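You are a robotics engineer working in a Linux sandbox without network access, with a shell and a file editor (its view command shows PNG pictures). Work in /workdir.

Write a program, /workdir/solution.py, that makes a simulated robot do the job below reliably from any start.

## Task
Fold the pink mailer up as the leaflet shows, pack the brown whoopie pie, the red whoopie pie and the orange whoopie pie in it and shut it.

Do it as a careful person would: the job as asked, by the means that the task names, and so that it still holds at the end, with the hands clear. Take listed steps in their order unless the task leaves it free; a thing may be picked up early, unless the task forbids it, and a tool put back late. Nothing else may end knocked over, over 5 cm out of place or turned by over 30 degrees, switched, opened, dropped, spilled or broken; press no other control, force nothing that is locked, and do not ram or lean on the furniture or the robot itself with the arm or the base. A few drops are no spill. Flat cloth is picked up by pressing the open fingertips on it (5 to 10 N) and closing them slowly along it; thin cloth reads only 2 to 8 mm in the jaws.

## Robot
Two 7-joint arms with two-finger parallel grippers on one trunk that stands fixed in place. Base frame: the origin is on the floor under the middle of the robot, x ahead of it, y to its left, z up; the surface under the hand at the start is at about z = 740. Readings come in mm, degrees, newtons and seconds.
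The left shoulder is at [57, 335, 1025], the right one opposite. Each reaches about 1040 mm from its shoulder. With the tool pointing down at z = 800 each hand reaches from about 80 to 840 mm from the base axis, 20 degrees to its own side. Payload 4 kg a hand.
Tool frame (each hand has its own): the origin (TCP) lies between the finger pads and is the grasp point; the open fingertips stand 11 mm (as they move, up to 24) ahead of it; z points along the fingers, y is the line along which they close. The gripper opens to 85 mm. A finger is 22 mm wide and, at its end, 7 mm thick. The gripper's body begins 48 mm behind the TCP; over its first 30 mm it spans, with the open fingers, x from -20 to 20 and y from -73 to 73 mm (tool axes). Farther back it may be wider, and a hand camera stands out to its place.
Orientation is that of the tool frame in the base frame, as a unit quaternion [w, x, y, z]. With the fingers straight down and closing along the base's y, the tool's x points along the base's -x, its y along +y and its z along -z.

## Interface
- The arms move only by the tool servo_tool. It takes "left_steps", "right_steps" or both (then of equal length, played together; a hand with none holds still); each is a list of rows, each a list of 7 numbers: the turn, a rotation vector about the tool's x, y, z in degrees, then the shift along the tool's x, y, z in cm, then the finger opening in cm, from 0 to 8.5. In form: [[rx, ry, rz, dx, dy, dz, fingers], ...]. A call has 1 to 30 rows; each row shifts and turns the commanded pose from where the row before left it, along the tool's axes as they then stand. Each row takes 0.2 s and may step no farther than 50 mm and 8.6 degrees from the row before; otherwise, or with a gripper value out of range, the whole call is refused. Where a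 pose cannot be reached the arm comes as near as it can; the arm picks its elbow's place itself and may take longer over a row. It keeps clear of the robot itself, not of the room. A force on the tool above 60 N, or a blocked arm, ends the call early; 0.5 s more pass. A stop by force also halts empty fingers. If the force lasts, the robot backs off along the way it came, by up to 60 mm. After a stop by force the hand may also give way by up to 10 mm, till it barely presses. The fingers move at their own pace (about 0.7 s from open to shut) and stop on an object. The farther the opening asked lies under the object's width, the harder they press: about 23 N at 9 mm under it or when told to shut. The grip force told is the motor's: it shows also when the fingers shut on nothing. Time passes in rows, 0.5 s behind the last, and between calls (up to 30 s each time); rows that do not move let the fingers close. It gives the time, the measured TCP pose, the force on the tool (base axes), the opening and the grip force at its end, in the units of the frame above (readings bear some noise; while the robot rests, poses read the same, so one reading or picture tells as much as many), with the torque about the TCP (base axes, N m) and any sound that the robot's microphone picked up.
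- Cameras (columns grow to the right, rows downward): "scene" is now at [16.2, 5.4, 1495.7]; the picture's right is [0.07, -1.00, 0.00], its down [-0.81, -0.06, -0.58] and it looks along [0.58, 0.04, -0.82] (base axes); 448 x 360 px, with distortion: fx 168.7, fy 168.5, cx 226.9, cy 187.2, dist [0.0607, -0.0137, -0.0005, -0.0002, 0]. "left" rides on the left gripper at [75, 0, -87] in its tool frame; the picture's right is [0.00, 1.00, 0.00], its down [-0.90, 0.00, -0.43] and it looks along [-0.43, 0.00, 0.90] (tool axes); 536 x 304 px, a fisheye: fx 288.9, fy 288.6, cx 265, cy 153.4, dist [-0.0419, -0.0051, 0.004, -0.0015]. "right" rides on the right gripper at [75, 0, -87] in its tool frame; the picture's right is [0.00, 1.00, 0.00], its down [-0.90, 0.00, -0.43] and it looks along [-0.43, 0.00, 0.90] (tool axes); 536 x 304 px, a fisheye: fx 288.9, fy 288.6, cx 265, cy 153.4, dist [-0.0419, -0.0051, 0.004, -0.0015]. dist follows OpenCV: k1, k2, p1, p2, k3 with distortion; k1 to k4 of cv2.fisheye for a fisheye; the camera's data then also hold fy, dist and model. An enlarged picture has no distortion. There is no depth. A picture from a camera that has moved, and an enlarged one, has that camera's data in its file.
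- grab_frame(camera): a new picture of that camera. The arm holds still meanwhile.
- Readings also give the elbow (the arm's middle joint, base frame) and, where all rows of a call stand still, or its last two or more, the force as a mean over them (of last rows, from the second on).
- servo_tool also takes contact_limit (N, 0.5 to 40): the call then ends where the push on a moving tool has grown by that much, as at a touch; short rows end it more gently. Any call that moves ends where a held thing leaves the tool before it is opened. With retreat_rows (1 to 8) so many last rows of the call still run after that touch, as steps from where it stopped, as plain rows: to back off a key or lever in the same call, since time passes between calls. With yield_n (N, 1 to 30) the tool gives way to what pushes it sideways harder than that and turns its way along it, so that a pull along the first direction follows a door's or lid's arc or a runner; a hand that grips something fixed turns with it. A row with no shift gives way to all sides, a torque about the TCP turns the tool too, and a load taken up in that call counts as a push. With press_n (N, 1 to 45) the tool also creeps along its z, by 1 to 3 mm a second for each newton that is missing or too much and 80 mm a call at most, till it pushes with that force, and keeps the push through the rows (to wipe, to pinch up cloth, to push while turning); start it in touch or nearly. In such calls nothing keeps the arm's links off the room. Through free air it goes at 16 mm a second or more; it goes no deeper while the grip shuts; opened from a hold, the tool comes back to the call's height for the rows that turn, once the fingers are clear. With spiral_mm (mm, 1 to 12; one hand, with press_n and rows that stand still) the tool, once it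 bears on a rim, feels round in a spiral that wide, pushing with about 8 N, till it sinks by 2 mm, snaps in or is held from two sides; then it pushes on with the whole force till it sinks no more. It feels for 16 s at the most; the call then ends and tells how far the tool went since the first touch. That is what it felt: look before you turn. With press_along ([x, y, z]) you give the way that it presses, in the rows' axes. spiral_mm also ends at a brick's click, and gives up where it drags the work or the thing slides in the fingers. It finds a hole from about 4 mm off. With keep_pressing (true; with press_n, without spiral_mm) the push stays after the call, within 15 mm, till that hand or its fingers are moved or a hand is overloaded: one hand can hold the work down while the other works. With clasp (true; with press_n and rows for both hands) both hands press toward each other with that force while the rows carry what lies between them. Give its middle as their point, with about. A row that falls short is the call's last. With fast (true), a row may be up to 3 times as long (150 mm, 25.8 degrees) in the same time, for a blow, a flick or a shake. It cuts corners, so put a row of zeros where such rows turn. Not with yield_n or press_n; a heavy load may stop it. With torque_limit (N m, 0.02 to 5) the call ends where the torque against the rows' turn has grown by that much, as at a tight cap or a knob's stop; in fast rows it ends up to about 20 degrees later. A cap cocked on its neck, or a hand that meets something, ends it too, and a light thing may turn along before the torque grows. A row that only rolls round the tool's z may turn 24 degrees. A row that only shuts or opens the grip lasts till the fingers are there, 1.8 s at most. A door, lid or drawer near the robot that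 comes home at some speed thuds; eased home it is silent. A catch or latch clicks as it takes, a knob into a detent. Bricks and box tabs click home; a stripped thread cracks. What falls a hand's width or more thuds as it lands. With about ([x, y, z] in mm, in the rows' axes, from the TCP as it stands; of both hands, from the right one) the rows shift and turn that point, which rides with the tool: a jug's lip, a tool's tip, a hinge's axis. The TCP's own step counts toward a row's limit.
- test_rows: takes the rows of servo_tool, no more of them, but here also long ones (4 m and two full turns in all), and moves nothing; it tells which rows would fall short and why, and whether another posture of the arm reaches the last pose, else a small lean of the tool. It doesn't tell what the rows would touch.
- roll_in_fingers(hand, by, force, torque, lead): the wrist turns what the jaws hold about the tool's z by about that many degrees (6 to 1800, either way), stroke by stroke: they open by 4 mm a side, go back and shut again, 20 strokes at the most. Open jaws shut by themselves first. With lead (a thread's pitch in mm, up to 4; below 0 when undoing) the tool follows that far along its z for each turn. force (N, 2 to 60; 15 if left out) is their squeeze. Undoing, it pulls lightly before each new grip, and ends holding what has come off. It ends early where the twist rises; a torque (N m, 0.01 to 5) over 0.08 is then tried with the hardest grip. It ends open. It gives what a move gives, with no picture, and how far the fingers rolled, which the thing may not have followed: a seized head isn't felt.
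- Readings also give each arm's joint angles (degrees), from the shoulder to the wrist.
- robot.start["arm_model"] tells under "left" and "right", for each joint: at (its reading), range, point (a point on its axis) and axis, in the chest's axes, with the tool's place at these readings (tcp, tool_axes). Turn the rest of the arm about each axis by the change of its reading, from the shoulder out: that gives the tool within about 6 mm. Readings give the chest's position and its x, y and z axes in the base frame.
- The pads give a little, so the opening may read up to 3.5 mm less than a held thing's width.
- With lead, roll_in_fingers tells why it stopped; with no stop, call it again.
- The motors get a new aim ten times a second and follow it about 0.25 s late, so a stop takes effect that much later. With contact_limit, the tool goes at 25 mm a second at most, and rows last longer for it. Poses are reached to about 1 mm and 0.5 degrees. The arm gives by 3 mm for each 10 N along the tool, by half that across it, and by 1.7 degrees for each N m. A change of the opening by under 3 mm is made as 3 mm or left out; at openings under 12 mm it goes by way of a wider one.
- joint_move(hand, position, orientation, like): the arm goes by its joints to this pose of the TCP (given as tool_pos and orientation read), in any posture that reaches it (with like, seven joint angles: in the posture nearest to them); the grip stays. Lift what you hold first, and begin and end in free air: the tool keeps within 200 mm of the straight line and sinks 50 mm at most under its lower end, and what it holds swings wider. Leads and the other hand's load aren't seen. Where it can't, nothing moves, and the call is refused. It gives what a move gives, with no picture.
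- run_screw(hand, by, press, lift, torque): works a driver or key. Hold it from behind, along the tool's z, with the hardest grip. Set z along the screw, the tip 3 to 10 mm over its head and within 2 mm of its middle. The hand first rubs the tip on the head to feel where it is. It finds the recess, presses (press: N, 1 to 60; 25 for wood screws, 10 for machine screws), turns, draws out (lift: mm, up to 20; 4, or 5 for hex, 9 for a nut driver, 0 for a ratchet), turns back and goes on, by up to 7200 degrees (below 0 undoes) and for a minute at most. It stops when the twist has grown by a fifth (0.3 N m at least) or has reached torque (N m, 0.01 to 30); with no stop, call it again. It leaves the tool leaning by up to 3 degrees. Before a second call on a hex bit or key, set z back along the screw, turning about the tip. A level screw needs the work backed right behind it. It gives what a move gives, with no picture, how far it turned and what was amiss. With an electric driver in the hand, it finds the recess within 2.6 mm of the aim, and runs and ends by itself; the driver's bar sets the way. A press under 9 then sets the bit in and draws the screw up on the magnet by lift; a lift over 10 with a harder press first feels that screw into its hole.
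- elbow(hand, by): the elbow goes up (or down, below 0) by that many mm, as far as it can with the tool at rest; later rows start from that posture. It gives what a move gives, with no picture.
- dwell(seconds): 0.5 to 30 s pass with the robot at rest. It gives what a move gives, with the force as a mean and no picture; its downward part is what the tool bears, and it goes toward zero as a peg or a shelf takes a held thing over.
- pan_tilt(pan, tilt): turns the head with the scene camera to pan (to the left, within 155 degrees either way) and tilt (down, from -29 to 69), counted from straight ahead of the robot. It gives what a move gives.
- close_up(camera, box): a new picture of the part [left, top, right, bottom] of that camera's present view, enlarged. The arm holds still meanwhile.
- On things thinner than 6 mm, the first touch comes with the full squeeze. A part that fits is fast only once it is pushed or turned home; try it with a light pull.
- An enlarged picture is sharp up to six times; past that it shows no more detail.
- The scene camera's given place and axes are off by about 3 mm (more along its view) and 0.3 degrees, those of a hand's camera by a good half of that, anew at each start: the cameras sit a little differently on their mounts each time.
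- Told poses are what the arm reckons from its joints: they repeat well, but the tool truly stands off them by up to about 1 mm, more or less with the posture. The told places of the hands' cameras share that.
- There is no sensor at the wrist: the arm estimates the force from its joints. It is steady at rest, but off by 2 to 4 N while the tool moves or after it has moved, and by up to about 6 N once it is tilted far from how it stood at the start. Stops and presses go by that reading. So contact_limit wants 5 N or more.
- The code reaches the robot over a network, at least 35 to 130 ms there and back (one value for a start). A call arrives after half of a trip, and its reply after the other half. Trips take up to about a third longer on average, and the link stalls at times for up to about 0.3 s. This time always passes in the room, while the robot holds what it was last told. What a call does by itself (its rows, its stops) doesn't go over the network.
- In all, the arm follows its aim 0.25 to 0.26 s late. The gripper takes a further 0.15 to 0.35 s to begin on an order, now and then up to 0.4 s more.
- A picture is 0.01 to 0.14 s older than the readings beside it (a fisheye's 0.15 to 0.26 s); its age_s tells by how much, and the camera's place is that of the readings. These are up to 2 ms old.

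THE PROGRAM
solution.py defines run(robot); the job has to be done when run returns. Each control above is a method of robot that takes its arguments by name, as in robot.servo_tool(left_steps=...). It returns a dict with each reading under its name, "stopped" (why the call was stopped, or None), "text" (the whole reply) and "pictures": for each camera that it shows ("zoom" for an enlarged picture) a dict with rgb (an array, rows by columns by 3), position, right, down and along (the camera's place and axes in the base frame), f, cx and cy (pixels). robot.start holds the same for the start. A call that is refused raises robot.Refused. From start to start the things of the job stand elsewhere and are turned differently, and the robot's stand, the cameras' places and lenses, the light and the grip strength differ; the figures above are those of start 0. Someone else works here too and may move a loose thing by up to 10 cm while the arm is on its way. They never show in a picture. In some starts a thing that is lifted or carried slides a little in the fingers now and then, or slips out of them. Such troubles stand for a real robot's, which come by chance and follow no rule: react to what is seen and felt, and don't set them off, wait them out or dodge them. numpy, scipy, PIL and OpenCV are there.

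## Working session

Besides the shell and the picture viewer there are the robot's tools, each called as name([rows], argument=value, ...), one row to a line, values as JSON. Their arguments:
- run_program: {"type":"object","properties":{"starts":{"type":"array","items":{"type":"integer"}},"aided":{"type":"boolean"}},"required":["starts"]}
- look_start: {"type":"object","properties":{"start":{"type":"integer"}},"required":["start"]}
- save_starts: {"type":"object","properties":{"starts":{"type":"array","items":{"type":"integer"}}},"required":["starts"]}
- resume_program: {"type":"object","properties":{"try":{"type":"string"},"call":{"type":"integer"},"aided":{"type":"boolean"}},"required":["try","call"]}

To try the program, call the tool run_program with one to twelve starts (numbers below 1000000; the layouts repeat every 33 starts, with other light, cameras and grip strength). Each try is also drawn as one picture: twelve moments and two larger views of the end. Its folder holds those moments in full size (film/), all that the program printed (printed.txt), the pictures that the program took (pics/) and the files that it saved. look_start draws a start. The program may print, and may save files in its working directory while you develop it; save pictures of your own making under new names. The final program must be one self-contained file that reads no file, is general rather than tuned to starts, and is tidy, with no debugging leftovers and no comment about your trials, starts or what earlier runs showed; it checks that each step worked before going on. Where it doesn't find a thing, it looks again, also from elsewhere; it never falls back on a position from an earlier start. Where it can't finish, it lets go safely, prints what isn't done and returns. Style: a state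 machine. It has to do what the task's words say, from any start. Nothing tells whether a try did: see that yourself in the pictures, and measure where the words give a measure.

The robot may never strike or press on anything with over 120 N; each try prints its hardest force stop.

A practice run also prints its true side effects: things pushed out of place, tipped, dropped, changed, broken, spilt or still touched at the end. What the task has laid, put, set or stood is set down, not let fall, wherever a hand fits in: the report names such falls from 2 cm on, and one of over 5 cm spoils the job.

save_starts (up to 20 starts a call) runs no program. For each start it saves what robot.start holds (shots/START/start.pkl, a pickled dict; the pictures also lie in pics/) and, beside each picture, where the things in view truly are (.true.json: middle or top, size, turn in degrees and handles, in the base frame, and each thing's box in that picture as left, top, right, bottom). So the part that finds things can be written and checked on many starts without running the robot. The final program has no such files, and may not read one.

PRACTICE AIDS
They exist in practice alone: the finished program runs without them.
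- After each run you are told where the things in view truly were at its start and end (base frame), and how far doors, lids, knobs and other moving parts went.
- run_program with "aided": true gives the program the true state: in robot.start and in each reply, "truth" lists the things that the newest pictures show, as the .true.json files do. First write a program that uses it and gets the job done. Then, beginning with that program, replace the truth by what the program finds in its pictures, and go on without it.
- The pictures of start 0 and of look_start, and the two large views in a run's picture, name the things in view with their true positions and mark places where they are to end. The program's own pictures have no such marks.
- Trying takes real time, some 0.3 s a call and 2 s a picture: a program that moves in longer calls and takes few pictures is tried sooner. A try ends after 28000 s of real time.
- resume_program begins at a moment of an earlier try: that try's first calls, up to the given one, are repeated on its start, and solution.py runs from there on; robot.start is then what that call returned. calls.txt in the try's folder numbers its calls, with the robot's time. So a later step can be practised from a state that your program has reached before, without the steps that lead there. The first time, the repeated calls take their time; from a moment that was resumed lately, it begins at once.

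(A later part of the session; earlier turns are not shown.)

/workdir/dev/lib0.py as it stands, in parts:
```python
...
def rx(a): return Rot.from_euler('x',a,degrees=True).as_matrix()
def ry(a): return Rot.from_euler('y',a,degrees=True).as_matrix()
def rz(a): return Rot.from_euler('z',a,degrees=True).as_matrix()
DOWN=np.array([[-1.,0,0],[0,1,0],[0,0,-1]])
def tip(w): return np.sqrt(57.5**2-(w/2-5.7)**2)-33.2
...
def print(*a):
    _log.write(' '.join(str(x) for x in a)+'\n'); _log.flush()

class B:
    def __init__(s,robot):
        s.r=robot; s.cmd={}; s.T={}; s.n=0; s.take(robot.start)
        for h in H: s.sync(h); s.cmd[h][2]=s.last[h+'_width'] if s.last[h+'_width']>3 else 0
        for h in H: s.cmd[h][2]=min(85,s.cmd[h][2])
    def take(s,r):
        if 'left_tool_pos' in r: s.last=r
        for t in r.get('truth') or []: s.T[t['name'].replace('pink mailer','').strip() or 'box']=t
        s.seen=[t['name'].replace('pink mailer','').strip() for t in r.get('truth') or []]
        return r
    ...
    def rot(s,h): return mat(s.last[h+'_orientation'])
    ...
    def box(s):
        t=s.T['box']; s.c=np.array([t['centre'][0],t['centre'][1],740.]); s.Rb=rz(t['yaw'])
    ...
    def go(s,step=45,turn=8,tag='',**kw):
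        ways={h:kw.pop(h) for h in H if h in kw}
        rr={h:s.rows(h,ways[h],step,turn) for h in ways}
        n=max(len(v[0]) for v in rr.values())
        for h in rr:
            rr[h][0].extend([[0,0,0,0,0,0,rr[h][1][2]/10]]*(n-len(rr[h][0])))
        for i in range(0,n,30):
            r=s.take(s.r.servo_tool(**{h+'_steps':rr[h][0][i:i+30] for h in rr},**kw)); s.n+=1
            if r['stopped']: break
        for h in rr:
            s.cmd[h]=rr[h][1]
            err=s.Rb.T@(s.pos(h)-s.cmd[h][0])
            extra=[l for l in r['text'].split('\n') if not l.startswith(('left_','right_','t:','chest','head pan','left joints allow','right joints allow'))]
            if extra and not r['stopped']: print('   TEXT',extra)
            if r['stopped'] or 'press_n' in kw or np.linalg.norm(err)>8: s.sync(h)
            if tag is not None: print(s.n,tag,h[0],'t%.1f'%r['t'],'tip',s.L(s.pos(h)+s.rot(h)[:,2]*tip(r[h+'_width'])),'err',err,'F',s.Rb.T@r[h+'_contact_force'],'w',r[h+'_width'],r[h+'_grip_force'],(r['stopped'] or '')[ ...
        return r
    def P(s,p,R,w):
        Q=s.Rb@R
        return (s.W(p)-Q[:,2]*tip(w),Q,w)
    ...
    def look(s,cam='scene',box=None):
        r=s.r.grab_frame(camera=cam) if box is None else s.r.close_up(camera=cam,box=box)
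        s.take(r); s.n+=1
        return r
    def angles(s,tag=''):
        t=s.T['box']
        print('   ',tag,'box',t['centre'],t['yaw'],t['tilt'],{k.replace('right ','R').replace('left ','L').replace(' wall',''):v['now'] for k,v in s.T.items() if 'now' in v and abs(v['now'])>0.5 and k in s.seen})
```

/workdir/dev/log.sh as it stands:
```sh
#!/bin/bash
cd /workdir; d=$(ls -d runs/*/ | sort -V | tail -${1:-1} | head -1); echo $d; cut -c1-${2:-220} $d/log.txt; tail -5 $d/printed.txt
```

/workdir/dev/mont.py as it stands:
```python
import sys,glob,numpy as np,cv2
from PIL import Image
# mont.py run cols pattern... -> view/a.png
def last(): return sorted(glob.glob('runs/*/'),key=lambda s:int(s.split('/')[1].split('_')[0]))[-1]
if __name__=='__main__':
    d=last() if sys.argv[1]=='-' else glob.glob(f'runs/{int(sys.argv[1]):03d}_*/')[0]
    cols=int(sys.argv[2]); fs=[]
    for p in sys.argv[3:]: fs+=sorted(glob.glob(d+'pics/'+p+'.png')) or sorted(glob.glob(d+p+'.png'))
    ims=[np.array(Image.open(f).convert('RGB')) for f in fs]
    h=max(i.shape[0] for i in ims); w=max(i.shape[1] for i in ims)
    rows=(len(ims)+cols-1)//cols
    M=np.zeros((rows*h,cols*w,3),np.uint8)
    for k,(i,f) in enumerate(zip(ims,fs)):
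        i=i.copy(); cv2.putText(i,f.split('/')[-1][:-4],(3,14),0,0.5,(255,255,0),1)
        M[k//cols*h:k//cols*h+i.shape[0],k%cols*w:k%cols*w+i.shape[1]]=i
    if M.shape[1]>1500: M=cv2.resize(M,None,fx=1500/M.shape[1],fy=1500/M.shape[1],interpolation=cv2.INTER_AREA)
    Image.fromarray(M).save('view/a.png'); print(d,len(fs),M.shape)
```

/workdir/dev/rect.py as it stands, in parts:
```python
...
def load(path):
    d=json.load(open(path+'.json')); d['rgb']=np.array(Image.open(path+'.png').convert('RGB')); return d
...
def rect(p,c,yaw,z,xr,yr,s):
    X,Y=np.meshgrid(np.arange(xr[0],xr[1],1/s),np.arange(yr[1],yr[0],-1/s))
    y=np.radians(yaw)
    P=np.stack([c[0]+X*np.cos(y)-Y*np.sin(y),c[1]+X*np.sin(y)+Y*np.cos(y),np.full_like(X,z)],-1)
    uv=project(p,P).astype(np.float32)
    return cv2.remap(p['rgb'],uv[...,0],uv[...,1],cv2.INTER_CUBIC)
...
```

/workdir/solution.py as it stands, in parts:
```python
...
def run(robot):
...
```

```bash
cd /workdir; dev/log.sh 1 330
```

```text
runs/011_start32/
   TEXT ['right hand out of reach, approached as far as the arm can: row 12 (row 12: joint 4 at its end (1 is at the shoulder); short by 22.0 mm and 8.0 degrees)']
1 over l t4.4 tip [-59.8  24.7 100.2] err [ 0.2 -0.2  0.2] F [-0.3  2.2  0.4] w 0.0 22.8 
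   TEXT ['right hand out of reach, approached as far as the arm can: row 12 (row 12: joint 4 at its end (1 is at the shoulder); short by 22.0 mm and 8.0 degrees)']
1 over r t4.4 tip [  71.9 -106.1  121.7] err [10.  35.6 23.2] F [ 0.7 -2.   1.3] w 6.8 0.1 
   TEXT ['right hand out of reach, approached as far as the arm can: row 1 (row 1: joint 4 at its end (1 is at the shoulder); short by 32.0 mm and 4.0 degrees)']
2 low l t5.6 tip [-59.5  24.9  57.7] err [ 0.5 -0.1 42.7] F [-0.7  2.2 -0.5] w 0.0 22.7 
   TEXT ['right hand out of reach, approached as far as the arm can: row 1 (row 1: joint 4 at its end (1 is at the shoulder); short by 32.0 mm and 4.0 degrees)']
2 low r t5.6 tip [  70.8 -106.4  119.8] err [  8.9  25.5 131.1] F [ 0.3 -1.8  0.5] w 0.0 25.8 
4 press l t11.5 tip [-60.1  24.8   3.4] err [ 0.   0.  -1.2] F [-4.6  0.5 19.6] w 0.0 22.9 
     box [422.0, -79.0, 741.0] -88.0 0 {}
   TEXT ['right hand out of reach, approached as far as the arm can: row 2 (row 2: joint 4 at its end (1 is at the shoulder); short by 6.0 mm and 1.0 degrees)']
6 under r t12.5 tip [  69.2 -106.2  116.1] err [  7.3   3.  130.6] F [ 0.8 -1.7  1.2] w 0.0 25.9 
   TEXT ['right hand out of reach, approached as far as the arm can: row 1 (row 1: joint 4 at its end (1 is at the shoulder); short by 16.0 mm and 2.0 degrees)']
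7 5 r t13.2 tip [  67.7 -105.9  112.7] err [  5.8   2.4 113.8] F [-0.6 -1.   0.8] w 0.0 25.8 
    held box [422.0, -79.0, 741.0] -88.0 0 {}
   TEXT ['right hand out of reach, approached as far as the arm can: row 1 (row 1: joint 4 at its end (1 is at the shoulder); short by 14.0 mm and 2.0 degrees)']
    free box [422.0, -79.0, 741.0] -88.0 0 {}
   TEXT ['right hand out of reach, approached as far as the arm can: row 1 (row 1: joint 4 at its end (1 is at the shoulder); short by 14.0 mm and 2.0 degrees)']
   TEXT ['right hand out of reach, approached as far as the arm can: row 1 (row 1: joint 4 at its end (1 is at the shoulder); short by 15.0 mm and 2.0 degrees)']
12 15 r t15.6 tip [  63.6 -105.2  101.9] err [ 1.5  1.8 94.4] F [ 0.8 -1.8  0.7] w 0.0 25.9 
    held box [422.0, -79.0, 741.0] -88.0 0 {}
   TEXT ['right hand out of reach, approached as far as the arm can: row 1 (row 1: joint 4 at its end (1 is at the shoulder); short by 14.0 mm and 2.0 degrees)']
    free box [422.0, -79.0, 741.0] -88.0 0 {}
   TEXT ['right hand out of reach, approached as far as the arm can: row 1 (row 1: joint 4 at its end (1 is at the shoulder); short by 16.0 mm and 2.0 degrees)']
   TEXT ['right hand out of reach, approached as far as the arm can: row 1 (row 1: joint 4 at its end (1 is at the shoulder); short by 15.0 mm and 2.0 degrees)']
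17 30 r t17.9 tip [  61.3 -103.8   93.8] err [-0.9 -1.6 74. ] F [ 0.1 -2.3  1.4] w 0.0 25.9 
    held box [422.0, -79.0, 741.0] -88.0 0 {}
   TEXT ['right hand out of reach, approached as far as the arm can: row 1 (row 1: joint 4 at its end (1 is at the shoulder); short by 14.0 mm and 2.0 degrees)']
    free box [422.0, -79.0, 741.0] -88.0 0 {}
   TEXT ['right hand out of reach, approached as far as the arm can: row 1 (row 1: joint 4 at its end (1 is at the shoulder); short by 14.0 mm and 2.0 degrees)']
   TEXT ['right hand out of reach, approached as far as the arm can: row 1 (row 1: joint 4 at its end (1 is at the shoulder); short by 14.0 mm and 3.0 degrees)']
22 45 r t20.2 tip [  57.6 -102.7   84.2] err [-4.7 -8.2 53.7] F [ 0.8 -3.1  1.5] w 0.0 25.5 
    held box [423.0, -79.0, 741.0] -88.0 0 {}
   TEXT ['right hand out of reach, approached as far as the arm can: row 1 (row 1: joint 4 at its end (1 is at the shoulder); short by 13.0 mm and 3.0 degrees)']
    free box [423.0, -80.0, 741.0] -88.0 0 {}
   TEXT ['right hand out of reach, approached as far as the arm can: row 1 (row 1: joint 4 at its end (1 is at the shoulder); short by 16.0 mm and 2.0 degrees)']
   TEXT ['right hand out of reach, approached as far as the arm can: row 1 (row 1: joint 4 at its end (1 is at the shoulder); short by 15.0 mm and 3.0 degrees)']
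27 60 r t22.7 tip [  55.  -100.9   76.7] err [ -7.3 -16.6  37.9] F [ 0.3 -1.6  1.1] w 0.0 26.5 
    held box [423.0, -80.0, 741.0] -88.0 0 {}
   TEXT ['right hand out of reach, approached as far as the arm can: row 1 (row 1: joint 4 at its end (1 is at the shoulder); short by 13.0 mm and 3.0 degrees)']
    free box [423.0, -80.0, 741.0] -88.0 0 {}
   TEXT ['right hand out of reach, approached as far as the arm can: row 1 (row 1: joint 4 at its end (1 is at the shoulder); short by 15.0 mm and 2.0 degrees)']
   TEXT ['right hand out of reach, approached as far as the arm can: row 1 (row 1: joint 4 at its end (1 is at the shoulder); short by 17.0 mm and 5.0 degrees)']
32 75 r t25.1 tip [ 53.  -98.6  70.4] err [ -9.2 -26.3  26.1] F [ 0.  -1.5  0.5] w 0.0 25.9 
    held box [423.0, -80.0, 741.0] -88.0 0 {}
   TEXT ['right hand out of reach, approached as far as the arm can: row 1 (row 1: joint 4 at its end (1 is at the shoulder); short by 16.0 mm and 4.0 degrees)']
    free box [423.0, -80.0, 741.0] -88.0 0 {}
   TEXT ['right hand out of reach, approached as far as the arm can: row 1 (row 1: joint 4 at its end (1 is at the shoulder); short by 15.0 mm and 2.0 degrees)']
   TEXT ['right hand out of reach, approached as far as the arm can: row 1 (row 1: joint 4 at its end (1 is at the shoulder); short by 15.0 mm and 4.0 degrees)']
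37 90 r t27.4 tip [ 51.4 -95.4  65.1] err [-10.6 -36.3  18.6] F [ 0.5 -2.6  0.6] w 0.0 25.5 
    held box [423.0, -80.0, 741.0] -88.0 0 {}
   TEXT ['right hand out of reach, approached as far as the arm can: row 1 (row 1: joint 4 at its end (1 is at the shoulder); short by 16.0 mm and 4.0 degrees)']
    free box [423.0, -80.0, 741.0] -88.0 0 {}
   TEXT ['right hand out of reach, approached as far as the arm can: row 1 (row 1: joint 4 at its end (1 is at the shoulder); short by 16.0 mm and 2.0 degrees)']
   TEXT ['right hand out of reach, approached as far as the arm can: row 1 (row 1: joint 4 at its end (1 is at the shoulder); short by 17.0 mm and 4.0 degrees)']
42 105 r t29.8 tip [ 50.2 -90.3  61.5] err [-11.8 -44.2  16.2] F [ 0.2 -2.1  1.3] w 0.0 25.7 
    held box [423.0, -80.0, 741.0] -88.0 0 {}
   TEXT ['right hand out of reach, approached as far as the arm can: row 1 (row 1: joint 4 at its end (1 is at the shoulder); short by 7.0 mm and 2.0 degrees)']
    free box [423.0, -80.0, 741.0] -88.0 0 {}
   TEXT ['right hand out of reach, approached as far as the arm can: row 1 (row 1: joint 4 at its end (1 is at the shoulder); short by 12.0 mm and 2.0 degrees)']
   TEXT ['right hand out of reach, approached as far as the arm can: row 1 (row 1: joint 4 at its end (1 is at the shoulder); short by 7.0 mm and 1.0 degrees)']
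47 120 r t32.2 tip [ 49.5 -76.6  56.1] err [-12.3 -42.9  15.4] F [-0.4 -1.2  0.1] w 0.0 25.9 
    held box [423.0, -80.0, 741.0] -88.0 0 {}
   TEXT ['right hand out of reach, approached as far as the arm can: row 1 (row 1: joint 4 at its end (1 is at the shoulder); short by 16.0 mm and 3.0 degrees)']
    free box [423.0, -80.0, 741.0] -88.0 0 {}
   TEXT ['right hand out of reach, approached as far as the arm can: row 1 (row 1: joint 4, 6 at its end (1 is at the shoulder); short by 14.0 mm and 3.0 degrees)']
   TEXT ['right hand out of reach, approached as far as the arm can: row 1 (row 1: joint 4, 6 at its end (1 is at the shoulder); short by 7.0 mm and 1.0 degrees)']
52 135 r t34.5 tip [ 49.8 -65.5  51.7] err [-11.8 -42.6  18.5] F [-0.  -1.2  1.7] w 0.0 26.4 
    held box [423.0, -80.0, 741.0] -88.0 0 {}
   TEXT ['right hand out of reach, approached as far as the arm can: row 1 (row 1: joint 4, 6 at its end (1 is at the shoulder); short by 10.0 mm and 2.0 degrees)']
    free box [423.0, -80.0, 741.0] -88.0 0 {}
   TEXT ['right hand out of reach, approached as far as the arm can: row 1 (row 1: joint 4, 6 at its end (1 is at the shoulder); short by 13.0 mm and 2.0 degrees)']
   TEXT ['right hand out of reach, approached as far as the arm can: row 1 (row 1: joint 4, 6 at its end (1 is at the shoulder); short by 10.0 mm and 1.0 degrees)']
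57 150 r t36.9 tip [ 50.7 -47.3  44.9] err [-10.5 -32.9  21.7] F [ 0.7 -3.3  1.1] w 0.0 26.1 
    held box [423.0, -80.0, 741.0] -88.0 0 {}
   TEXT ['right hand out of reach, approached as far as the arm can: row 1 (row 1: joint 4, 6 at its end (1 is at the shoulder); short by 8.0 mm and 1.0 degrees)']
    free box [423.0, -80.0, 741.0] -88.0 0 {}
   TEXT ['right hand out of reach, approached as far as the arm can: row 1 (row 1: joint 4, 6 at its end (1 is at the shoulder); short by 14.0 mm and 1.0 degrees)']
   TEXT ['right hand out of reach, approached as far as the arm can: row 1 (row 1: joint 4, 6 at its end (1 is at the shoulder); short by 6.0 mm and 1.0 degrees)']
    free box [423.0, -80.0, 741.0] -88.0 0 {}
    20s box [423.0, -80.0, 741.0] -88.0 0 {}
real 52.8413450717926
```

```bash
cd /workdir; python3 - <<'E'
s=open('dev/lib0.py').read()
s=s.replace("            if extra and not r['stopped']: print('   TEXT',extra)\n","            if extra and not r['stopped']: print('   TEXT',extra)\n            if any('reach' in l for l in extra): raise Short()\n")
s=s.replace("class B:","class Short(Exception): pass\ndef run(robot):\n    try: main(robot)\n    except Short: print('ABORT')\nclass B:")
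open('dev/lib0.py','w').write(s)
E
cat > dev/e5.py <<'E'
def main(robot):
    b=B(robot); b.box(); t0=time.time()
    D0=rz(90)@DOWN
    Hh=ry(25)@D0
    def see(tag):
        b.look(box=[195,160,315,255]); b.angles(tag)
        return b.T['front wall']['now']
    R=rx(40)@D0
    b.go(right=[b.P([60,25,100],Hh,0)],left=[b.P([-50,-140,100],R,0)],tag=None)
    b.go(right=[b.P([60,25,15],Hh,0)],left=[b.P([-50,-135,-15],R,0)],tag='low')
    b.go(right=[b.P([60,25,-5],Hh,0)],contact_limit=6,step=4,tag=None)
    b.go(right=[b.cmd['right']]*8,press_n=20,keep_pressing=True,press_along=list(b.rot('right').T@[0,0,-1.]),tag='press')
    see('')
    def at(th,r,off=1.5):
        t=np.radians(th)
        return b.P(np.array([-50,-51.5-r*np.cos(t)-off*np.sin(t),1.5+r*np.sin(t)-off*np.cos(t)])-10*np.array([0,np.cos(np.radians(40)),np.sin(np.radians(40))]),R,0)
    b.go(left=[at(-10,51)],step=5,tag='under')
    for th in (5,15,30,45,60,75,90,105,120,135,150):
        b.go(left=[at(a,50) for a in range(max(-10,th-15),th+1,5)],step=20,tag=str(th)); now=see('held')
        if now<th-25: return
        lo=max(-10,th-70)
        b.go(left=[at(a,50) for a in range(th-5,lo-1,-5)],step=20,tag=None); see('free')
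        if th-10>lo: b.go(left=[at(a,50) for a in range(lo,th-10,10)],step=20,tag=None)
    b.go(left=[at(a,48) for a in range(140,60,-10)],step=20,tag=None); see('free')
    b.take(robot.dwell(seconds=20)); see('20s')
    print('real',time.time()-t0)
E
cat dev/lib0.py dev/e5.py > solution.py
```

```text
(no output)
```

run_program(starts=[32], aided=true)

```text
start 32: the program ran to its end; ended at 96 s after 65 calls; force stops 0; side effects: pie box is still touched; picture: runs/012_start32/film.png
truly, at the start (base frame, mm): pink mailer middle [422.0, -79.0, 742.0], turned -88.0 degrees; brown whoopie pie middle [748.0, 186.0, 767.0], turned -156.0 degrees; pink mailer inside top [426.0, -79.0, 743.0], turned -88.0 degrees; red whoopie pie middle [682.0, 135.0, 768.0], turned -142.0 degrees; orange whoopie pie middle [615.0, 84.0, 769.0], turned -128.0 degrees; pink mailer right back ear middle [505.0, -199.0, 742.0], turned to -0.0 degrees (shut 90.0, open 0.0); pink mailer right outer wall middle [426.0, -212.0, 742.0], turned to 0.0 degrees (shut 90.0, open 0.0); pink mailer right wall top middle [427.0, -244.0, 742.0], turned to 0.0 degrees (shut 90.0, open 0.0); pink mailer right lid wing middle [585.0, -188.0, 742.0], turned to 0.0 degrees (shut 90.0, open 0.0); pink mailer right inner wall middle [427.0, -275.0, 742.0], turned to 0.0 degrees (shut 90.0, open 0.0); pink mailer left inner wall middle [417.0, 117.0, 742.0], turned to -0.0 degrees (shut 90.0, open 0.0); pink mailer back wall middle [503.0, -77.0, 742.0], turned to -0.0 degrees (shut 90.0, open 0.0); pink mailer left wall top middle [418.0, 86.0, 742.0], turned to -0.0 degrees (shut 90.0, open 0.0); pink mailer lid middle [582.0, -75.0, 742.0], turned to -0.0 degrees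 (shut 90.0, open 0.0); pink mailer right front ear middle [346.0, -204.0, 741.0], turned to 0.0 degrees (shut 90.0, open 0.0); pink mailer left back ear middle [498.0, 45.0, 742.0], turned to 0.0 degrees (shut 90.0, open 0.0)
truly, at the end (base frame, mm): pink mailer middle [428.0, -77.0, 741.0], turned -91.0 degrees; brown whoopie pie middle [752.0, 187.0, 767.0], turned -154.0 degrees; pink mailer inside top [432.0, -77.0, 743.0], turned -91.0 degrees; red whoopie pie middle [688.0, 133.0, 768.0], turned -140.0 degrees; orange whoopie pie middle [624.0, 78.0, 769.0], turned -126.0 degrees; pink mailer front wall middle [367.0, -76.0, 769.0], turned to 70.9 degrees (shut 90.0, open 0.0); pink mailer right outer wall middle [425.0, -209.0, 742.0], turned to 0.1 degrees (shut 90.0, open 0.0); pink mailer right back ear middle [505.0, -200.0, 742.0], turned to 0.1 degrees (shut 90.0, open 0.0); pink mailer back wall middle [508.0, -78.0, 742.0], turned to 0.1 degrees (shut 90.0, open 0.0); pink mailer left front ear middle [368.0, 47.0, 767.0], turned to -1.1 degrees (shut 90.0, open 0.0); pink mailer right wall top middle [425.0, -242.0, 742.0], turned to -0.0 degrees (shut 90.0, open 0.0); pink mailer right front ear middle [365.0, -198.0, 767.0], turned to -1.1 degrees (shut 90.0, open 0.0); pink mailer right inner wall middle [425.0, -273.0, 742.0], turned to -0.0 degrees (shut 90.0, open 0.0); pink mailer right lid wing middle [586.0, -192.0, 742.0], turned to 0.0 degrees (shut 90.0, open 0.0); pink mailer left outer wall middle [430.0, 56.0, 742.0], turned to 0.0 degrees (shut 90.0, open 0.0); pink mailer lid middle [587.0, -79.0, 742.0], turned to -0.1 degrees (shut 90.0, open 0.0)
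truly, parts that move: pink mailer right back ear turns from 90 (shut) to 0 (open) degrees: -0 at the start, -0 to 0.1 on the way, 0.1 at the end; pink mailer right outer wall turns from 90 (shut) to 0 (open) degrees: 0 at the start, 0 to 0.3 on the way, 0.1 at the end; pink mailer right wall top turns from 90 (shut) to 0 (open) degrees: 0 at the start, 0 to 0 on the way, -0 at the end; pink mailer right lid wing turns from 90 (shut) to 0 (open) degrees: 0 at the start, 0 to 0 on the way, 0 at the end; pink mailer right inner wall turns from 90 (shut) to 0 (open) degrees: 0 at the start, 0 to 0 on the way, -0 at the end; pink mailer left inner wall turns from 90 (shut) to 0 (open) degrees: -0 at the start, -0 to -0 on the way, -0 at the end; pink mailer back wall turns from 90 (shut) to 0 (open) degrees: -0 at the start, -0 to 1.5 on the way, 0.1 at the end; pink mailer left wall top turns from 90 (shut) to 0 (open) degrees: -0 at the start, -0 to -0 on the way, -0 at the end
```

```bash
cd /workdir; dev/log.sh 1 230 | head -60
```

```text
runs/012_start32/
2 low l t3.9 tip [ -49.6 -135.3  -15.5] err [ 0.4 -0.4 -0.6] F [-0.5  1.4  0.9] w 0.0 25.0 
2 low r t3.9 tip [59.7 24.2 14.4] err [-0.4 -0.7 -0.6] F [-0.2  0.2  0. ] w 0.0 17.0 
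4 press r t7.7 tip [60.6 24.9  3.1] err [ 0.   0.1 -1.3] F [ 1.4 -4.  20.2] w 0.0 17.9 
     box [422.0, -79.0, 741.0] -88.0 0 {}
6 under l t9.4 tip [ -49.7 -109.8  -15.1] err [ 0.3 -0.7  0.2] F [-1.2  1.8  1.8] w 0.0 21.9 
7 5 l t10.8 tip [ -49.9 -108.8   -3.2] err [ 0.1  0.3 -1.1] F [ 1.2  0.9 -1.8] w 0.0 22.1 
    held box [423.0, -79.0, 742.0] -89.0 0 {'front': 11.5}
    free box [423.0, -79.0, 741.0] -89.0 0 {'front': 2.0}
12 15 l t14.1 tip [ -50.6 -108.2    5.4] err [-0.6 -0.3 -1.2] F [-0.  -0.8 -3.7] w 0.0 22.2 
    held box [423.0, -79.0, 743.0] -89.0 1 {'back': 1.2, 'front': 15.8}
    free box [423.0, -79.0, 741.0] -89.0 0 {'front': 2.8}
17 30 l t18.1 tip [ -51.  -104.2   18.2] err [-1.  -0.9 -0.6] F [-0.9 -1.9 -2.5] w 0.0 22.2 
    held box [424.0, -78.0, 743.0] -89.0 1 {'back': 1.5, 'front': 26.0}
    free box [424.0, -78.0, 741.0] -89.0 0 {'front': 9.5}
22 45 l t22.9 tip [-50.5 -97.4  28.1] err [-0.5 -1.8 -1.2] F [-0.9 -0.8 -2.6] w 0.0 21.8 
    held box [425.0, -78.0, 742.0] -90.0 1 {'back': 0.9, 'front': 38.4}
    free box [425.0, -78.0, 741.0] -90.0 0 {'front': 16.1}
27 60 l t28.8 tip [-50.7 -87.7  36.7] err [-0.6 -2.2 -0.8] F [-0.9 -2.1  0.1] w 0.0 22.0 
    held box [426.0, -77.0, 742.0] -90.0 0 {'front': 53.0}
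    free box [426.0, -77.0, 741.0] -90.0 0 {'front': 23.7}
32 75 l t35.4 tip [-50.3 -75.7  43.2] err [-0.3 -2.1  0.2] F [-0.1 -4.1  0.1] w 0.0 22.4 
    held box [427.0, -77.0, 741.0] -91.0 0 {'front': 65.6}
    free box [427.0, -77.0, 741.0] -91.0 0 {'front': 30.5}
37 90 l t41.9 tip [-48.8 -62.3  46.6] err [ 1.2 -1.6  1.5] F [ 0.7 -2.9  1.7] w 0.0 21.8 
    held box [427.0, -77.0, 741.0] -91.0 0 {'front': 80.5}
    free box [427.0, -77.0, 741.0] -91.0 0 {'front': 38.4}
42 105 l t48.5 tip [-48.4 -48.4  46.7] err [ 1.4 -0.8  2.8] F [-0.4 -1.1  4.1] w 0.0 22.5 
    held box [427.0, -77.0, 741.0] -91.0 0 {'front': 95.3}
    free box [427.0, -77.0, 741.0] -91.0 0 {'front': 46.6}
47 120 l t55.0 tip [-49.2 -36.3  42. ] err [ 0.7 -0.9  2.8] F [ 0.6 -1.8  5.4] w 0.0 21.7 
    held box [427.0, -77.0, 741.0] -91.0 0 {'front': 109.6}
    free box [427.0, -77.0, 741.0] -91.0 0 {'front': 54.5}
52 135 l t61.5 tip [-48.9 -25.1  34.7] err [ 1.  -0.3  3.1] F [ 1.7 -1.1  5.1] w 0.0 24.8 
    held box [427.0, -77.0, 741.0] -91.0 0 {'front': 125.3}
    free box [427.0, -77.0, 741.0] -91.0 0 {'front': 63.0}
57 150 l t68.1 tip [-48.9 -17.6  26.9] err [ 1.  -1.2  5.4] F [ 1.2 -3.6  9. ] w 0.0 22.3 
    held box [428.0, -77.0, 741.0] -91.0 0 {'Rfront ear': -5.9, 'front': 138.2, 'Lfront ear': -5.9}
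    free box [428.0, -77.0, 741.0] -91.0 0 {'Rfront ear': -1.1, 'front': 72.3, 'Lfront ear': -1.1}
    free box [428.0, -77.0, 741.0] -91.0 0 {'Rfront ear': -1.1, 'front': 71.0, 'Lfront ear': -1.1}
    20s box [428.0, -77.0, 741.0] -91.0 0 {'Rfront ear': -1.1, 'front': 70.9, 'Lfront ear': -1.1}
real 75.90916013717651
```

```bash
cd /workdir
cat > dev/e6.py <<'E'
def main(robot):
    b=B(robot); b.look(); b.box(); t0=time.time()
    def see(tag):
        b.look(box=[195,160,315,255]); b.angles(tag)
        return b.T['front wall']['now']
    D0=rz(90)@DOWN
    R=rx(10)@D0
    def at(th,r,off=1.5):
        t=np.radians(th)
        return b.P(np.array([-40,-51.5-r*np.cos(t)-off*np.sin(t),1.5+r*np.sin(t)-off*np.cos(t)])+(-10 if th<165 else -5)*np.array([0,np.cos(np.radians(10)),np.sin(np.radians(10))]),R,0)
    b.go(left=[at(55,50)],step=10,tag='')
    for th in (150,160,170,180,190,200):
        b.go(left=[at(a,50) for a in range(70,th+1,10)],step=20,tag=str(th)); now=see('held')
        b.go(left=[at(a,50) for a in range(th-10,59,-10)],step=20,tag=None); see('free')
    print('real',time.time()-t0)
E
cat dev/lib0.py dev/e6.py > solution.py
```

```text
(no output)
```

resume_program(try="012_start32", call=62, aided=true)

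```text
start 32: the program ran to its end; ended at 111 s after 26 calls; force stops 3, the hardest at 61 N; side effects: pie box is still touched; picture: runs/013_start32/film.png
truly, at the start (base frame, mm): pink mailer middle [422.0, -79.0, 742.0], turned -88.0 degrees; brown whoopie pie middle [748.0, 186.0, 767.0], turned -156.0 degrees; pink mailer inside top [426.0, -79.0, 743.0], turned -88.0 degrees; red whoopie pie middle [682.0, 135.0, 768.0], turned -142.0 degrees; orange whoopie pie middle [615.0, 84.0, 769.0], turned -128.0 degrees; pink mailer right back ear middle [505.0, -199.0, 742.0], turned to -0.0 degrees (shut 90.0, open 0.0); pink mailer right outer wall middle [426.0, -212.0, 742.0], turned to 0.0 degrees (shut 90.0, open 0.0); pink mailer right wall top middle [427.0, -244.0, 742.0], turned to 0.0 degrees (shut 90.0, open 0.0); pink mailer right lid wing middle [585.0, -188.0, 742.0], turned to 0.0 degrees (shut 90.0, open 0.0); pink mailer right inner wall middle [427.0, -275.0, 742.0], turned to 0.0 degrees (shut 90.0, open 0.0); pink mailer left inner wall middle [417.0, 117.0, 742.0], turned to -0.0 degrees (shut 90.0, open 0.0); pink mailer back wall middle [503.0, -77.0, 742.0], turned to -0.0 degrees (shut 90.0, open 0.0); pink mailer left wall top middle [418.0, 86.0, 742.0], turned to -0.0 degrees (shut 90.0, open 0.0); pink mailer lid middle [582.0, -75.0, 742.0], turned to -0.0 degrees (shut 90.0, open 0.0); pink mailer right front ear middle [346.0, -204.0, 741.0], turned to 0.0 degrees (shut 90.0, open 0.0); pink mailer left back ear middle [498.0, 45.0, 742.0], turned to 0.0 degrees (shut 90.0, open 0.0)
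truly, at the end (base frame, mm): pink mailer middle [447.0, -82.0, 741.0], turned -92.0 degrees; brown whoopie pie middle [757.0, 187.0, 767.0], turned -149.0 degrees; pink mailer inside top [451.0, -82.0, 743.0], turned -92.0 degrees; red whoopie pie middle [698.0, 127.0, 768.0], turned -135.0 degrees; orange whoopie pie middle [639.0, 68.0, 769.0], turned -121.0 degrees; pink mailer right outer wall middle [441.0, -214.0, 742.0], turned to 0.7 degrees (shut 90.0, open 0.0); pink mailer front wall middle [397.0, -79.0, 770.0], turned to 93.6 degrees (shut 90.0, open 0.0); pink mailer right back ear middle [520.0, -207.0, 742.0], turned to 0.9 degrees (shut 90.0, open 0.0); pink mailer left front ear middle [387.0, 38.0, 770.0], turned to -41.5 degrees (shut 90.0, open 0.0); pink mailer right front ear middle [377.0, -195.0, 770.0], turned to -41.5 degrees (shut 90.0, open 0.0); pink mailer back wall middle [527.0, -85.0, 742.0], turned to 0.1 degrees (shut 90.0, open 0.0); pink mailer right wall top middle [439.0, -246.0, 742.0], turned to -0.2 degrees (shut 90.0, open 0.0); pink mailer right inner wall middle [438.0, -278.0, 743.0], turned to -0.2 degrees (shut 90.0, open 0.0); pink mailer right lid wing middle [601.0, -202.0, 742.0], turned to 0.4 degrees (shut 90.0, open 0.0); pink mailer left outer wall middle [452.0, 51.0, 742.0], turned to 0.6 degrees (shut 90.0, open 0.0); pink mailer lid middle [606.0, -89.0, 742.0], turned to -0.2 degrees (shut 90.0, open 0.0)
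truly, parts that move: pink mailer right back ear turns from 90 (shut) to 0 (open) degrees: -0 at the start, -0 to 0.9 on the way, 0.9 at the end; pink mailer right outer wall turns from 90 (shut) to 0 (open) degrees: 0 at the start, 0 to 0.8 on the way, 0.7 at the end; pink mailer right wall top turns from 90 (shut) to 0 (open) degrees: 0 at the start, -0.2 to 0 on the way, -0.2 at the end; pink mailer right lid wing turns from 90 (shut) to 0 (open) degrees: 0 at the start, 0 to 0.4 on the way, 0.4 at the end; pink mailer right inner wall turns from 90 (shut) to 0 (open) degrees: 0 at the start, -0.2 to 0 on the way, -0.2 at the end; pink mailer left inner wall turns from 90 (shut) to 0 (open) degrees: -0 at the start, -0 to -0 on the way, -0 at the end; pink mailer back wall turns from 90 (shut) to 0 (open) degrees: -0 at the start, -0 to 1.5 on the way, 0.1 at the end; pink mailer left wall top turns from 90 (shut) to 0 (open) degrees: -0 at the start, -0.2 to -0 on the way, -0.2 at the end
```

```bash
cd /workdir; dev/log.sh 1 230 | head -60
```

```text
runs/013_start32/
2  l t77.1 tip [-39.6 -91.3  40.2] err [ 0.4 -0.2  0.3] F [-0.5 -1.3  1. ] w 0.0 25.0 
3 150 l t79.4 tip [-39.6 -23.1  30.5] err [ 0.4 -4.2  4.5] F [ -3.4 -10.   11. ] w 0.0 21.8 
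    held box [428.0, -77.0, 741.0] -91.0 0 {'front': 143.3, 'Lfront ear': -15.8, 'Rfront ear': -15.8}
    free box [428.0, -77.0, 741.0] -91.0 0 {'front': 75.5, 'Lfront ear': -5.1, 'Rfront ear': -5.1}
7 160 l t84.4 tip [-39.5 -19.4  26.9] err [ 0.6 -4.6  8.6] F [ -7.5 -11.6  20.6] w 0.0 21.6 
    held box [428.0, -77.0, 741.0] -91.0 0 {'front': 148.7, 'Lfront ear': -30.0, 'Rfront ear': -30.0}
    free box [428.0, -77.0, 741.0] -91.0 0 {'front': 81.0, 'Lfront ear': -20.0, 'Rfront ear': -20.0}
11 170 l t90.0 tip [-37.7 -15.5  26.6] err [ 2.3 -8.2 15.8] F [-1.  -0.8  6.2] w 0.0 22.2 stopped in row 11 (right hand): the force on the t
    held box [438.0, -79.0, 741.0] -91.0 0 {'front': 144.5, 'Rback ear': 0.6, 'Lfront ear': -25.5, 'Rfront ear': -25.5, 'Louter': 0.7}
   TEXT ['stops so far: 1, the hardest at 60 N']
    free box [438.0, -79.0, 741.0] -91.0 0 {'front': 82.7, 'Rback ear': 0.6, 'Lfront ear': -21.1, 'Rfront ear': -21.1, 'Louter': 0.7}
   TEXT ['stops so far: 1, the hardest at 60 N']
15 180 l t95.8 tip [-39.   -7.9  14.1] err [ 1.  -1.7 11.9] F [-4.6 -7.6 29.5] w 0.0 22.3 
    held box [443.0, -80.0, 741.0] -92.0 0 {'front': 160.7, 'Router': 0.6, 'Rback ear': 0.7, 'Lfront ear': -74.8, 'Rfront ear': -74.8, 'Louter': 0.7}
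   TEXT ['stops so far: 1, the hardest at 60 N']
    free box [442.0, -80.0, 741.0] -92.0 0 {'front': 88.0, 'Router': 0.6, 'Rback ear': 0.7, 'Lfront ear': -36.7, 'Rfront ear': -36.7, 'Louter': 0.7}
   TEXT ['stops so far: 1, the hardest at 60 N']
19 190 l t102.0 tip [-39.4  -9.6  12.2] err [ 0.6 -3.  18.7] F [-10.6 -13.7  39.7] w 0.0 21.9 
    held box [443.0, -81.0, 741.0] -92.0 0 {'front': 162.0, 'Router': 0.6, 'Rback ear': 0.7, 'Lfront ear': -78.9, 'Rfront ear': -78.9, 'Louter': 0.7}
    free box [444.0, -81.0, 741.0] -92.0 0 {'front': 157.8, 'Rback ear': 0.7, 'Lfront ear': -68.7, 'Rfront ear': -68.7}
23 200 l t107.3 tip [-38.7  -8.7  14.1] err [ 1.3 -0.6 29. ] F [-0.  -3.5  9.9] w 0.0 21.5 stopped in row 17 (left hand): the force on the to
    held box [446.0, -82.0, 741.0] -92.0 0 {'front': 157.6, 'Router': 0.8, 'Rback ear': 0.9, 'Lfront ear': -68.4, 'Rfront ear': -68.4, 'Louter': 0.6}
   TEXT ['stops so far: 3, the hardest at 61 N']
    free box [447.0, -82.0, 741.0] -92.0 0 {'front': 93.6, 'Router': 0.7, 'Rback ear': 0.9, 'Lfront ear': -41.5, 'Rfront ear': -41.5, 'Louter': 0.6}
real 39.55205726623535
```

```bash
cd /workdir; cat > dev/e5.py <<'E'
def main(robot):
    b=B(robot); b.box(); t0=time.time()
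    D0=rz(90)@DOWN
    Hh=ry(25)@D0
    def see(tag):
        b.look(box=[195,160,315,255]); b.angles(tag)
        return b.T['front wall']['now']
    R=rx(40)@D0
    b.go(right=[b.P([60,25,100],Hh,0)],left=[b.P([-50,-140,100],R,0)],tag=None)
    b.go(right=[b.P([60,25,15],Hh,0)],left=[b.P([-50,-135,-15],R,0)],tag=None)
    b.go(right=[b.P([60,25,-5],Hh,0)],contact_limit=6,step=4,tag=None)
    b.go(right=[b.cmd['right']]*8,press_n=25,keep_pressing=True,press_along=list(b.rot('right').T@[0,0,-1.]),tag='press')
    def at(th,r,off=1.5):
        t=np.radians(th)
        return b.P(np.array([-50,-51.5-r*np.cos(t)-off*np.sin(t),1.5+r*np.sin(t)-off*np.cos(t)])-10*np.array([0,np.cos(np.radians(40)),np.sin(np.radians(40))]),R,0)
    b.go(left=[at(-10,51)],step=5,tag=None)
    b.go(left=[at(a,50) for a in range(-5,60,5)],step=20,tag=None)
    for hold in (0,0,0,3,10,30,60):
        b.go(left=[at(a,50) for a in range(60,141,10)],step=20,tag='up'); see('held')
        while hold>0: b.take(robot.dwell(seconds=min(30,hold))); hold-=30; print('dwell',b.Rb.T@b.last['left_contact_force']); see('held')
        b.go(left=[at(a,50) for a in range(130,49,-10)],step=20,tag=None); see('free')
    b.take(robot.dwell(seconds=30)); see('30s')
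    for th in (80,85,90,95,100,105,110):
        b.go(left=[at(a,50) for a in (th-5,th,th,th,th)],step=20,tag=str(th)); see('')
    print('real',time.time()-t0)
E
cat dev/lib0.py dev/e5.py > solution.py
```

```text
(no output)
```

run_program(starts=[65], aided=true)

```text
start 65: the program ran to its end; ended at 194 s after 60 calls; force stops 0; side effects: pie box is still touched; pie box front is still touched; picture: runs/014_start65/film.png
truly, at the start (base frame, mm): pink mailer middle [422.0, -79.0, 742.0], turned -88.0 degrees; brown whoopie pie middle [748.0, 186.0, 767.0], turned -156.0 degrees; pink mailer inside top [426.0, -79.0, 743.0], turned -88.0 degrees; red whoopie pie middle [682.0, 135.0, 768.0], turned -142.0 degrees; orange whoopie pie middle [615.0, 84.0, 769.0], turned -128.0 degrees; pink mailer right back ear middle [505.0, -199.0, 742.0], turned to -0.0 degrees (shut 90.0, open 0.0); pink mailer left inner wall middle [417.0, 117.0, 742.0], turned to -0.0 degrees (shut 90.0, open 0.0); pink mailer right lid wing middle [585.0, -188.0, 742.0], turned to 0.0 degrees (shut 90.0, open 0.0); pink mailer right outer wall middle [426.0, -212.0, 742.0], turned to 0.0 degrees (shut 90.0, open 0.0); pink mailer back wall middle [503.0, -77.0, 742.0], turned to -0.0 degrees (shut 90.0, open 0.0); pink mailer left wall top middle [418.0, 86.0, 742.0], turned to -0.0 degrees (shut 90.0, open 0.0); pink mailer right wall top middle [427.0, -244.0, 742.0], turned to 0.0 degrees (shut 90.0, open 0.0); pink mailer lid middle [582.0, -75.0, 742.0], turned to -0.0 degrees (shut 90.0, open 0.0); pink mailer right inner wall middle [427.0, -275.0, 742.0], turned to 0.0 degrees (shut 90.0, open 0.0); pink mailer left back ear middle [498.0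, 45.0, 742.0], turned to 0.0 degrees (shut 90.0, open 0.0); pink mailer left outer wall middle [419.0, 53.0, 742.0], turned to -0.0 degrees (shut 90.0, open 0.0)
truly, at the end (base frame, mm): pink mailer middle [425.0, -78.0, 741.0], turned -89.0 degrees; brown whoopie pie middle [750.0, 187.0, 767.0], turned -156.0 degrees; pink mailer inside top [429.0, -77.0, 743.0], turned -89.0 degrees; red whoopie pie middle [684.0, 135.0, 768.0], turned -142.0 degrees; orange whoopie pie middle [618.0, 83.0, 769.0], turned -128.0 degrees; pink mailer front wall middle [381.0, -78.0, 769.0], turned to 103.8 degrees (shut 90.0, open 0.0); pink mailer right outer wall middle [427.0, -210.0, 742.0], turned to 0.1 degrees (shut 90.0, open 0.0); pink mailer right back ear middle [506.0, -199.0, 742.0], turned to 0.1 degrees (shut 90.0, open 0.0); pink mailer left front ear middle [378.0, 44.0, 768.0], turned to -1.4 degrees (shut 90.0, open 0.0); pink mailer right front ear middle [382.0, -201.0, 768.0], turned to -1.4 degrees (shut 90.0, open 0.0); pink mailer back wall middle [506.0, -76.0, 742.0], turned to 0.1 degrees (shut 90.0, open 0.0); pink mailer right wall top middle [428.0, -242.0, 742.0], turned to -0.0 degrees (shut 90.0, open 0.0); pink mailer left outer wall middle [423.0, 55.0, 742.0], turned to 0.0 degrees (shut 90.0, open 0.0); pink mailer right inner wall middle [428.0, -274.0, 742.0], turned to -0.0 degrees (shut 90.0, open 0.0); pink mailer right lid wing middle [587.0, -188.0, 742.0], turned to -0.0 degrees (shut 90.0, open 0.0); pink mailer left wall top middle [423.0, 87.0, 742.0], turned to -0.0 degrees (shut 90.0, open 0.0)
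truly, parts that move: pink mailer right back ear turns from 90 (shut) to 0 (open) degrees: -0 at the start, -0 to 0.1 on the way, 0.1 at the end; pink mailer left inner wall turns from 90 (shut) to 0 (open) degrees: -0 at the start, -0 to -0 on the way, -0 at the end; pink mailer right lid wing turns from 90 (shut) to 0 (open) degrees: 0 at the start, 0 to 0 on the way, -0 at the end; pink mailer right outer wall turns from 90 (shut) to 0 (open) degrees: 0 at the start, 0 to 0.1 on the way, 0.1 at the end; pink mailer back wall turns from 90 (shut) to 0 (open) degrees: -0 at the start, -0 to 0.1 on the way, 0.1 at the end; pink mailer left wall top turns from 90 (shut) to 0 (open) degrees: -0 at the start, -0 to -0 on the way, -0 at the end; pink mailer right wall top turns from 90 (shut) to 0 (open) degrees: 0 at the start, 0 to 0 on the way, -0 at the end; pink mailer lid turns from 90 (shut) to 0 (open) degrees: -0 at the start, -0.1 to -0 on the way, -0.1 at the end
```

```bash
cd /workdir; dev/log.sh 1 130 | head -70
```

```text
runs/014_start65/
4 press r t7.8 tip [60.1 24.7  2.8] err [ 0.3  0.2 -1.6] F [ 3.3 -5.9 26.4] w 0.0 19.7 
7 up l t15.0 tip [-48.2 -23.4  31.2] err [ 1.7 -1.6  2.8] F [ 2.6 -3.   2.8] w 0.0 26.6 
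    held box [424.0, -79.0, 741.0] -89.0 0 {'front': 134.2}
    free box [424.0, -78.0, 741.0] -89.0 0 {'front': 67.1}
11 up l t19.8 tip [-48.8 -23.3  30. ] err [ 1.2 -1.5  1.6] F [ 2.  -3.7  3. ] w 0.0 27.2 
    held box [424.0, -78.0, 741.0] -89.0 0 {'front': 135.0, 'Lfront ear': -1.1, 'Rfront ear': -1.1}
    free box [424.0, -78.0, 741.0] -89.0 0 {'front': 70.4, 'Lfront ear': -1.3, 'Rfront ear': -1.3}
15 up l t24.6 tip [-48.3 -23.2  29.9] err [ 1.6 -1.4  1.5] F [ 3.1 -2.2  2.9] w 0.0 26.9 
    held box [424.0, -78.0, 741.0] -89.0 0 {'front': 135.3, 'Lfront ear': -1.7, 'Rfront ear': -1.7}
    free box [424.0, -78.0, 741.0] -89.0 0 {'front': 72.8, 'Lfront ear': -1.4, 'Rfront ear': -1.4}
19 up l t29.4 tip [-48.5 -23.3  30.2] err [ 1.4 -1.5  1.8] F [ 2.5 -2.4  2.2] w 0.0 26.8 
    held box [424.0, -78.0, 741.0] -89.0 0 {'front': 135.0, 'Lfront ear': -1.4, 'Rfront ear': -1.4}
dwell [ 2.5 -2.3  2.4]
    held box [424.0, -78.0, 741.0] -89.0 0 {'front': 135.0, 'Lfront ear': -1.4, 'Rfront ear': -1.4}
    free box [424.0, -78.0, 741.0] -89.0 0 {'front': 78.4, 'Lfront ear': -1.4, 'Rfront ear': -1.4}
24 up l t37.8 tip [-48.7 -23.3  29.5] err [ 1.3 -1.5  1.1] F [ 1.9 -2.4  4.1] w 0.0 27.4 
    held box [424.0, -78.0, 741.0] -89.0 0 {'front': 135.4, 'Lfront ear': -1.8, 'Rfront ear': -1.8}
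dwell [ 1.9 -2.1  4.3]
    held box [424.0, -78.0, 741.0] -89.0 0 {'front': 135.4, 'Lfront ear': -2.0, 'Rfront ear': -2.0}
    free box [424.0, -78.0, 741.0] -89.0 0 {'front': 80.5, 'Lfront ear': -1.3, 'Rfront ear': -1.3}
29 up l t53.2 tip [-48.8 -23.6  29.4] err [ 1.1 -1.7  1.1] F [ 2.  -3.   0.6] w 0.0 27.1 
    held box [424.0, -78.0, 741.0] -89.0 0 {'front': 135.0, 'Lfront ear': -1.4, 'Rfront ear': -1.4}
dwell [ 1.8 -2.4  0.8]
    held box [425.0, -78.0, 741.0] -89.0 0 {'front': 134.9, 'Lfront ear': -1.4, 'Rfront ear': -1.4}
    free box [425.0, -78.0, 741.0] -89.0 0 {'front': 80.5, 'Lfront ear': -1.4, 'Rfront ear': -1.4}
34 up l t88.6 tip [-49.3 -23.5  29.2] err [ 0.7 -1.6  0.9] F [ 2.4 -2.1  2. ] w 0.0 27.2 
    held box [425.0, -78.0, 741.0] -89.0 0 {'front': 135.0, 'Lfront ear': -1.4, 'Rfront ear': -1.4}
dwell [ 2.2 -1.7  1.9]
    held box [425.0, -78.0, 741.0] -89.0 0 {'front': 135.0, 'Lfront ear': -1.4, 'Rfront ear': -1.4}
dwell [ 2.2 -1.4  1.9]
    held box [425.0, -78.0, 741.0] -89.0 0 {'front': 134.9, 'Lfront ear': -1.4, 'Rfront ear': -1.4}
    free box [425.0, -78.0, 741.0] -89.0 0 {'front': 80.5, 'Lfront ear': -1.4, 'Rfront ear': -1.4}
    30s box [425.0, -78.0, 741.0] -89.0 0 {'front': 80.5, 'Lfront ear': -1.4, 'Rfront ear': -1.4}
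41 80 l t184.6 tip [-49.1 -70.5  44.4] err [ 0.9 -1.1  0.5] F [ 1.4 -1.3 -1.6] w 0.0 29.3 
     box [425.0, -78.0, 741.0] -89.0 0 {'front': 80.5, 'Lfront ear': -1.4, 'Rfront ear': -1.4}
43 85 l t186.2 tip [-49.6 -65.9  44.5] err [ 0.3 -0.8 -0.1] F [ 1.6 -2.3 -1.5] w 0.0 29.3 
     box [425.0, -78.0, 741.0] -89.0 0 {'front': 80.5, 'Lfront ear': -1.4, 'Rfront ear': -1.4}
45 90 l t187.8 tip [-49.4 -61.8  44.7] err [ 0.6 -1.  -0.3] F [ 2.1 -2.3 -1.9] w 0.0 29.2 
     box [425.0, -78.0, 741.0] -89.0 0 {'front': 84.2, 'Lfront ear': -1.4, 'Rfront ear': -1.4}
47 95 l t189.4 tip [-49.4 -57.7  45.4] err [ 0.6 -1.3  0.5] F [ 2.  -1.8 -1.4] w 0.0 29.7 
     box [425.0, -78.0, 741.0] -89.0 0 {'front': 88.8, 'Lfront ear': -1.4, 'Rfront ear': -1.4}
49 100 l t191.0 tip [-48.6 -53.5  44.6] err [ 1.4 -1.5  0.1] F [ 1.2 -1.5 -0.9] w 0.0 26.9 
     box [425.0, -78.0, 741.0] -89.0 0 {'front': 93.6, 'Lfront ear': -1.4, 'Rfront ear': -1.4}
51 105 l t192.6 tip [-48.8 -48.7  43.9] err [ 1.1 -0.9  0.2] F [ 1.2 -1.3 -1. ] w 0.0 29.3 
     box [425.0, -78.0, 741.0] -89.0 0 {'front': 99.2, 'Lfront ear': -1.4, 'Rfront ear': -1.4}
53 110 l t194.2 tip [-49.1 -44.9  42.7] err [ 0.9 -1.3  0.2] F [ 1.4 -2.  -0.7] w 0.0 29.8 
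     box [425.0, -78.0, 741.0] -89.0 0 {'front': 103.8, 'Lfront ear': -1.4, 'Rfront ear': -1.4}
real 188.1106038093567
```

```bash
cd /workdir
cat > dev/tables.py <<'E'
import sys; sys.path.insert(0,'dev')
import pickle,numpy as np,cv2
from rect import *
from PIL import Image
ims=[]
sel=[int(a) for a in sys.argv[1:]]
for s in sel:
    p=pickle.load(open(f'shots/{s}/start.pkl','rb'))['pictures']['scene']
    sc=0.36
    im=rect(p,[0,0],-90,740,(-450,600),(200,1150),sc).copy()
    for x in range(200,1150,100): cv2.line(im,(0,int((1150-x)*sc)),(6,int((1150-x)*sc)),(255,255,0)); cv2.putText(im,str(x),(8,int((1150-x)*sc)+3),0,0.3,(255,255,0))
    for y in range(-500,450,100): cv2.putText(im,str(y),(int((450-y)*sc)-8,im.shape[0]-3),0,0.3,(255,255,0))
    cv2.putText(im,str(s),(40,20),0,0.7,(255,255,0),2)
    ims.append(im)
Image.fromarray(np.vstack([np.hstack(ims[i:i+4]) for i in range(0,len(ims),4)])).save('view/a.png')
E
python3 dev/tables.py 1 6 7 10 13 14 16 19 20 25 27 32
```

```text
(no output)
```

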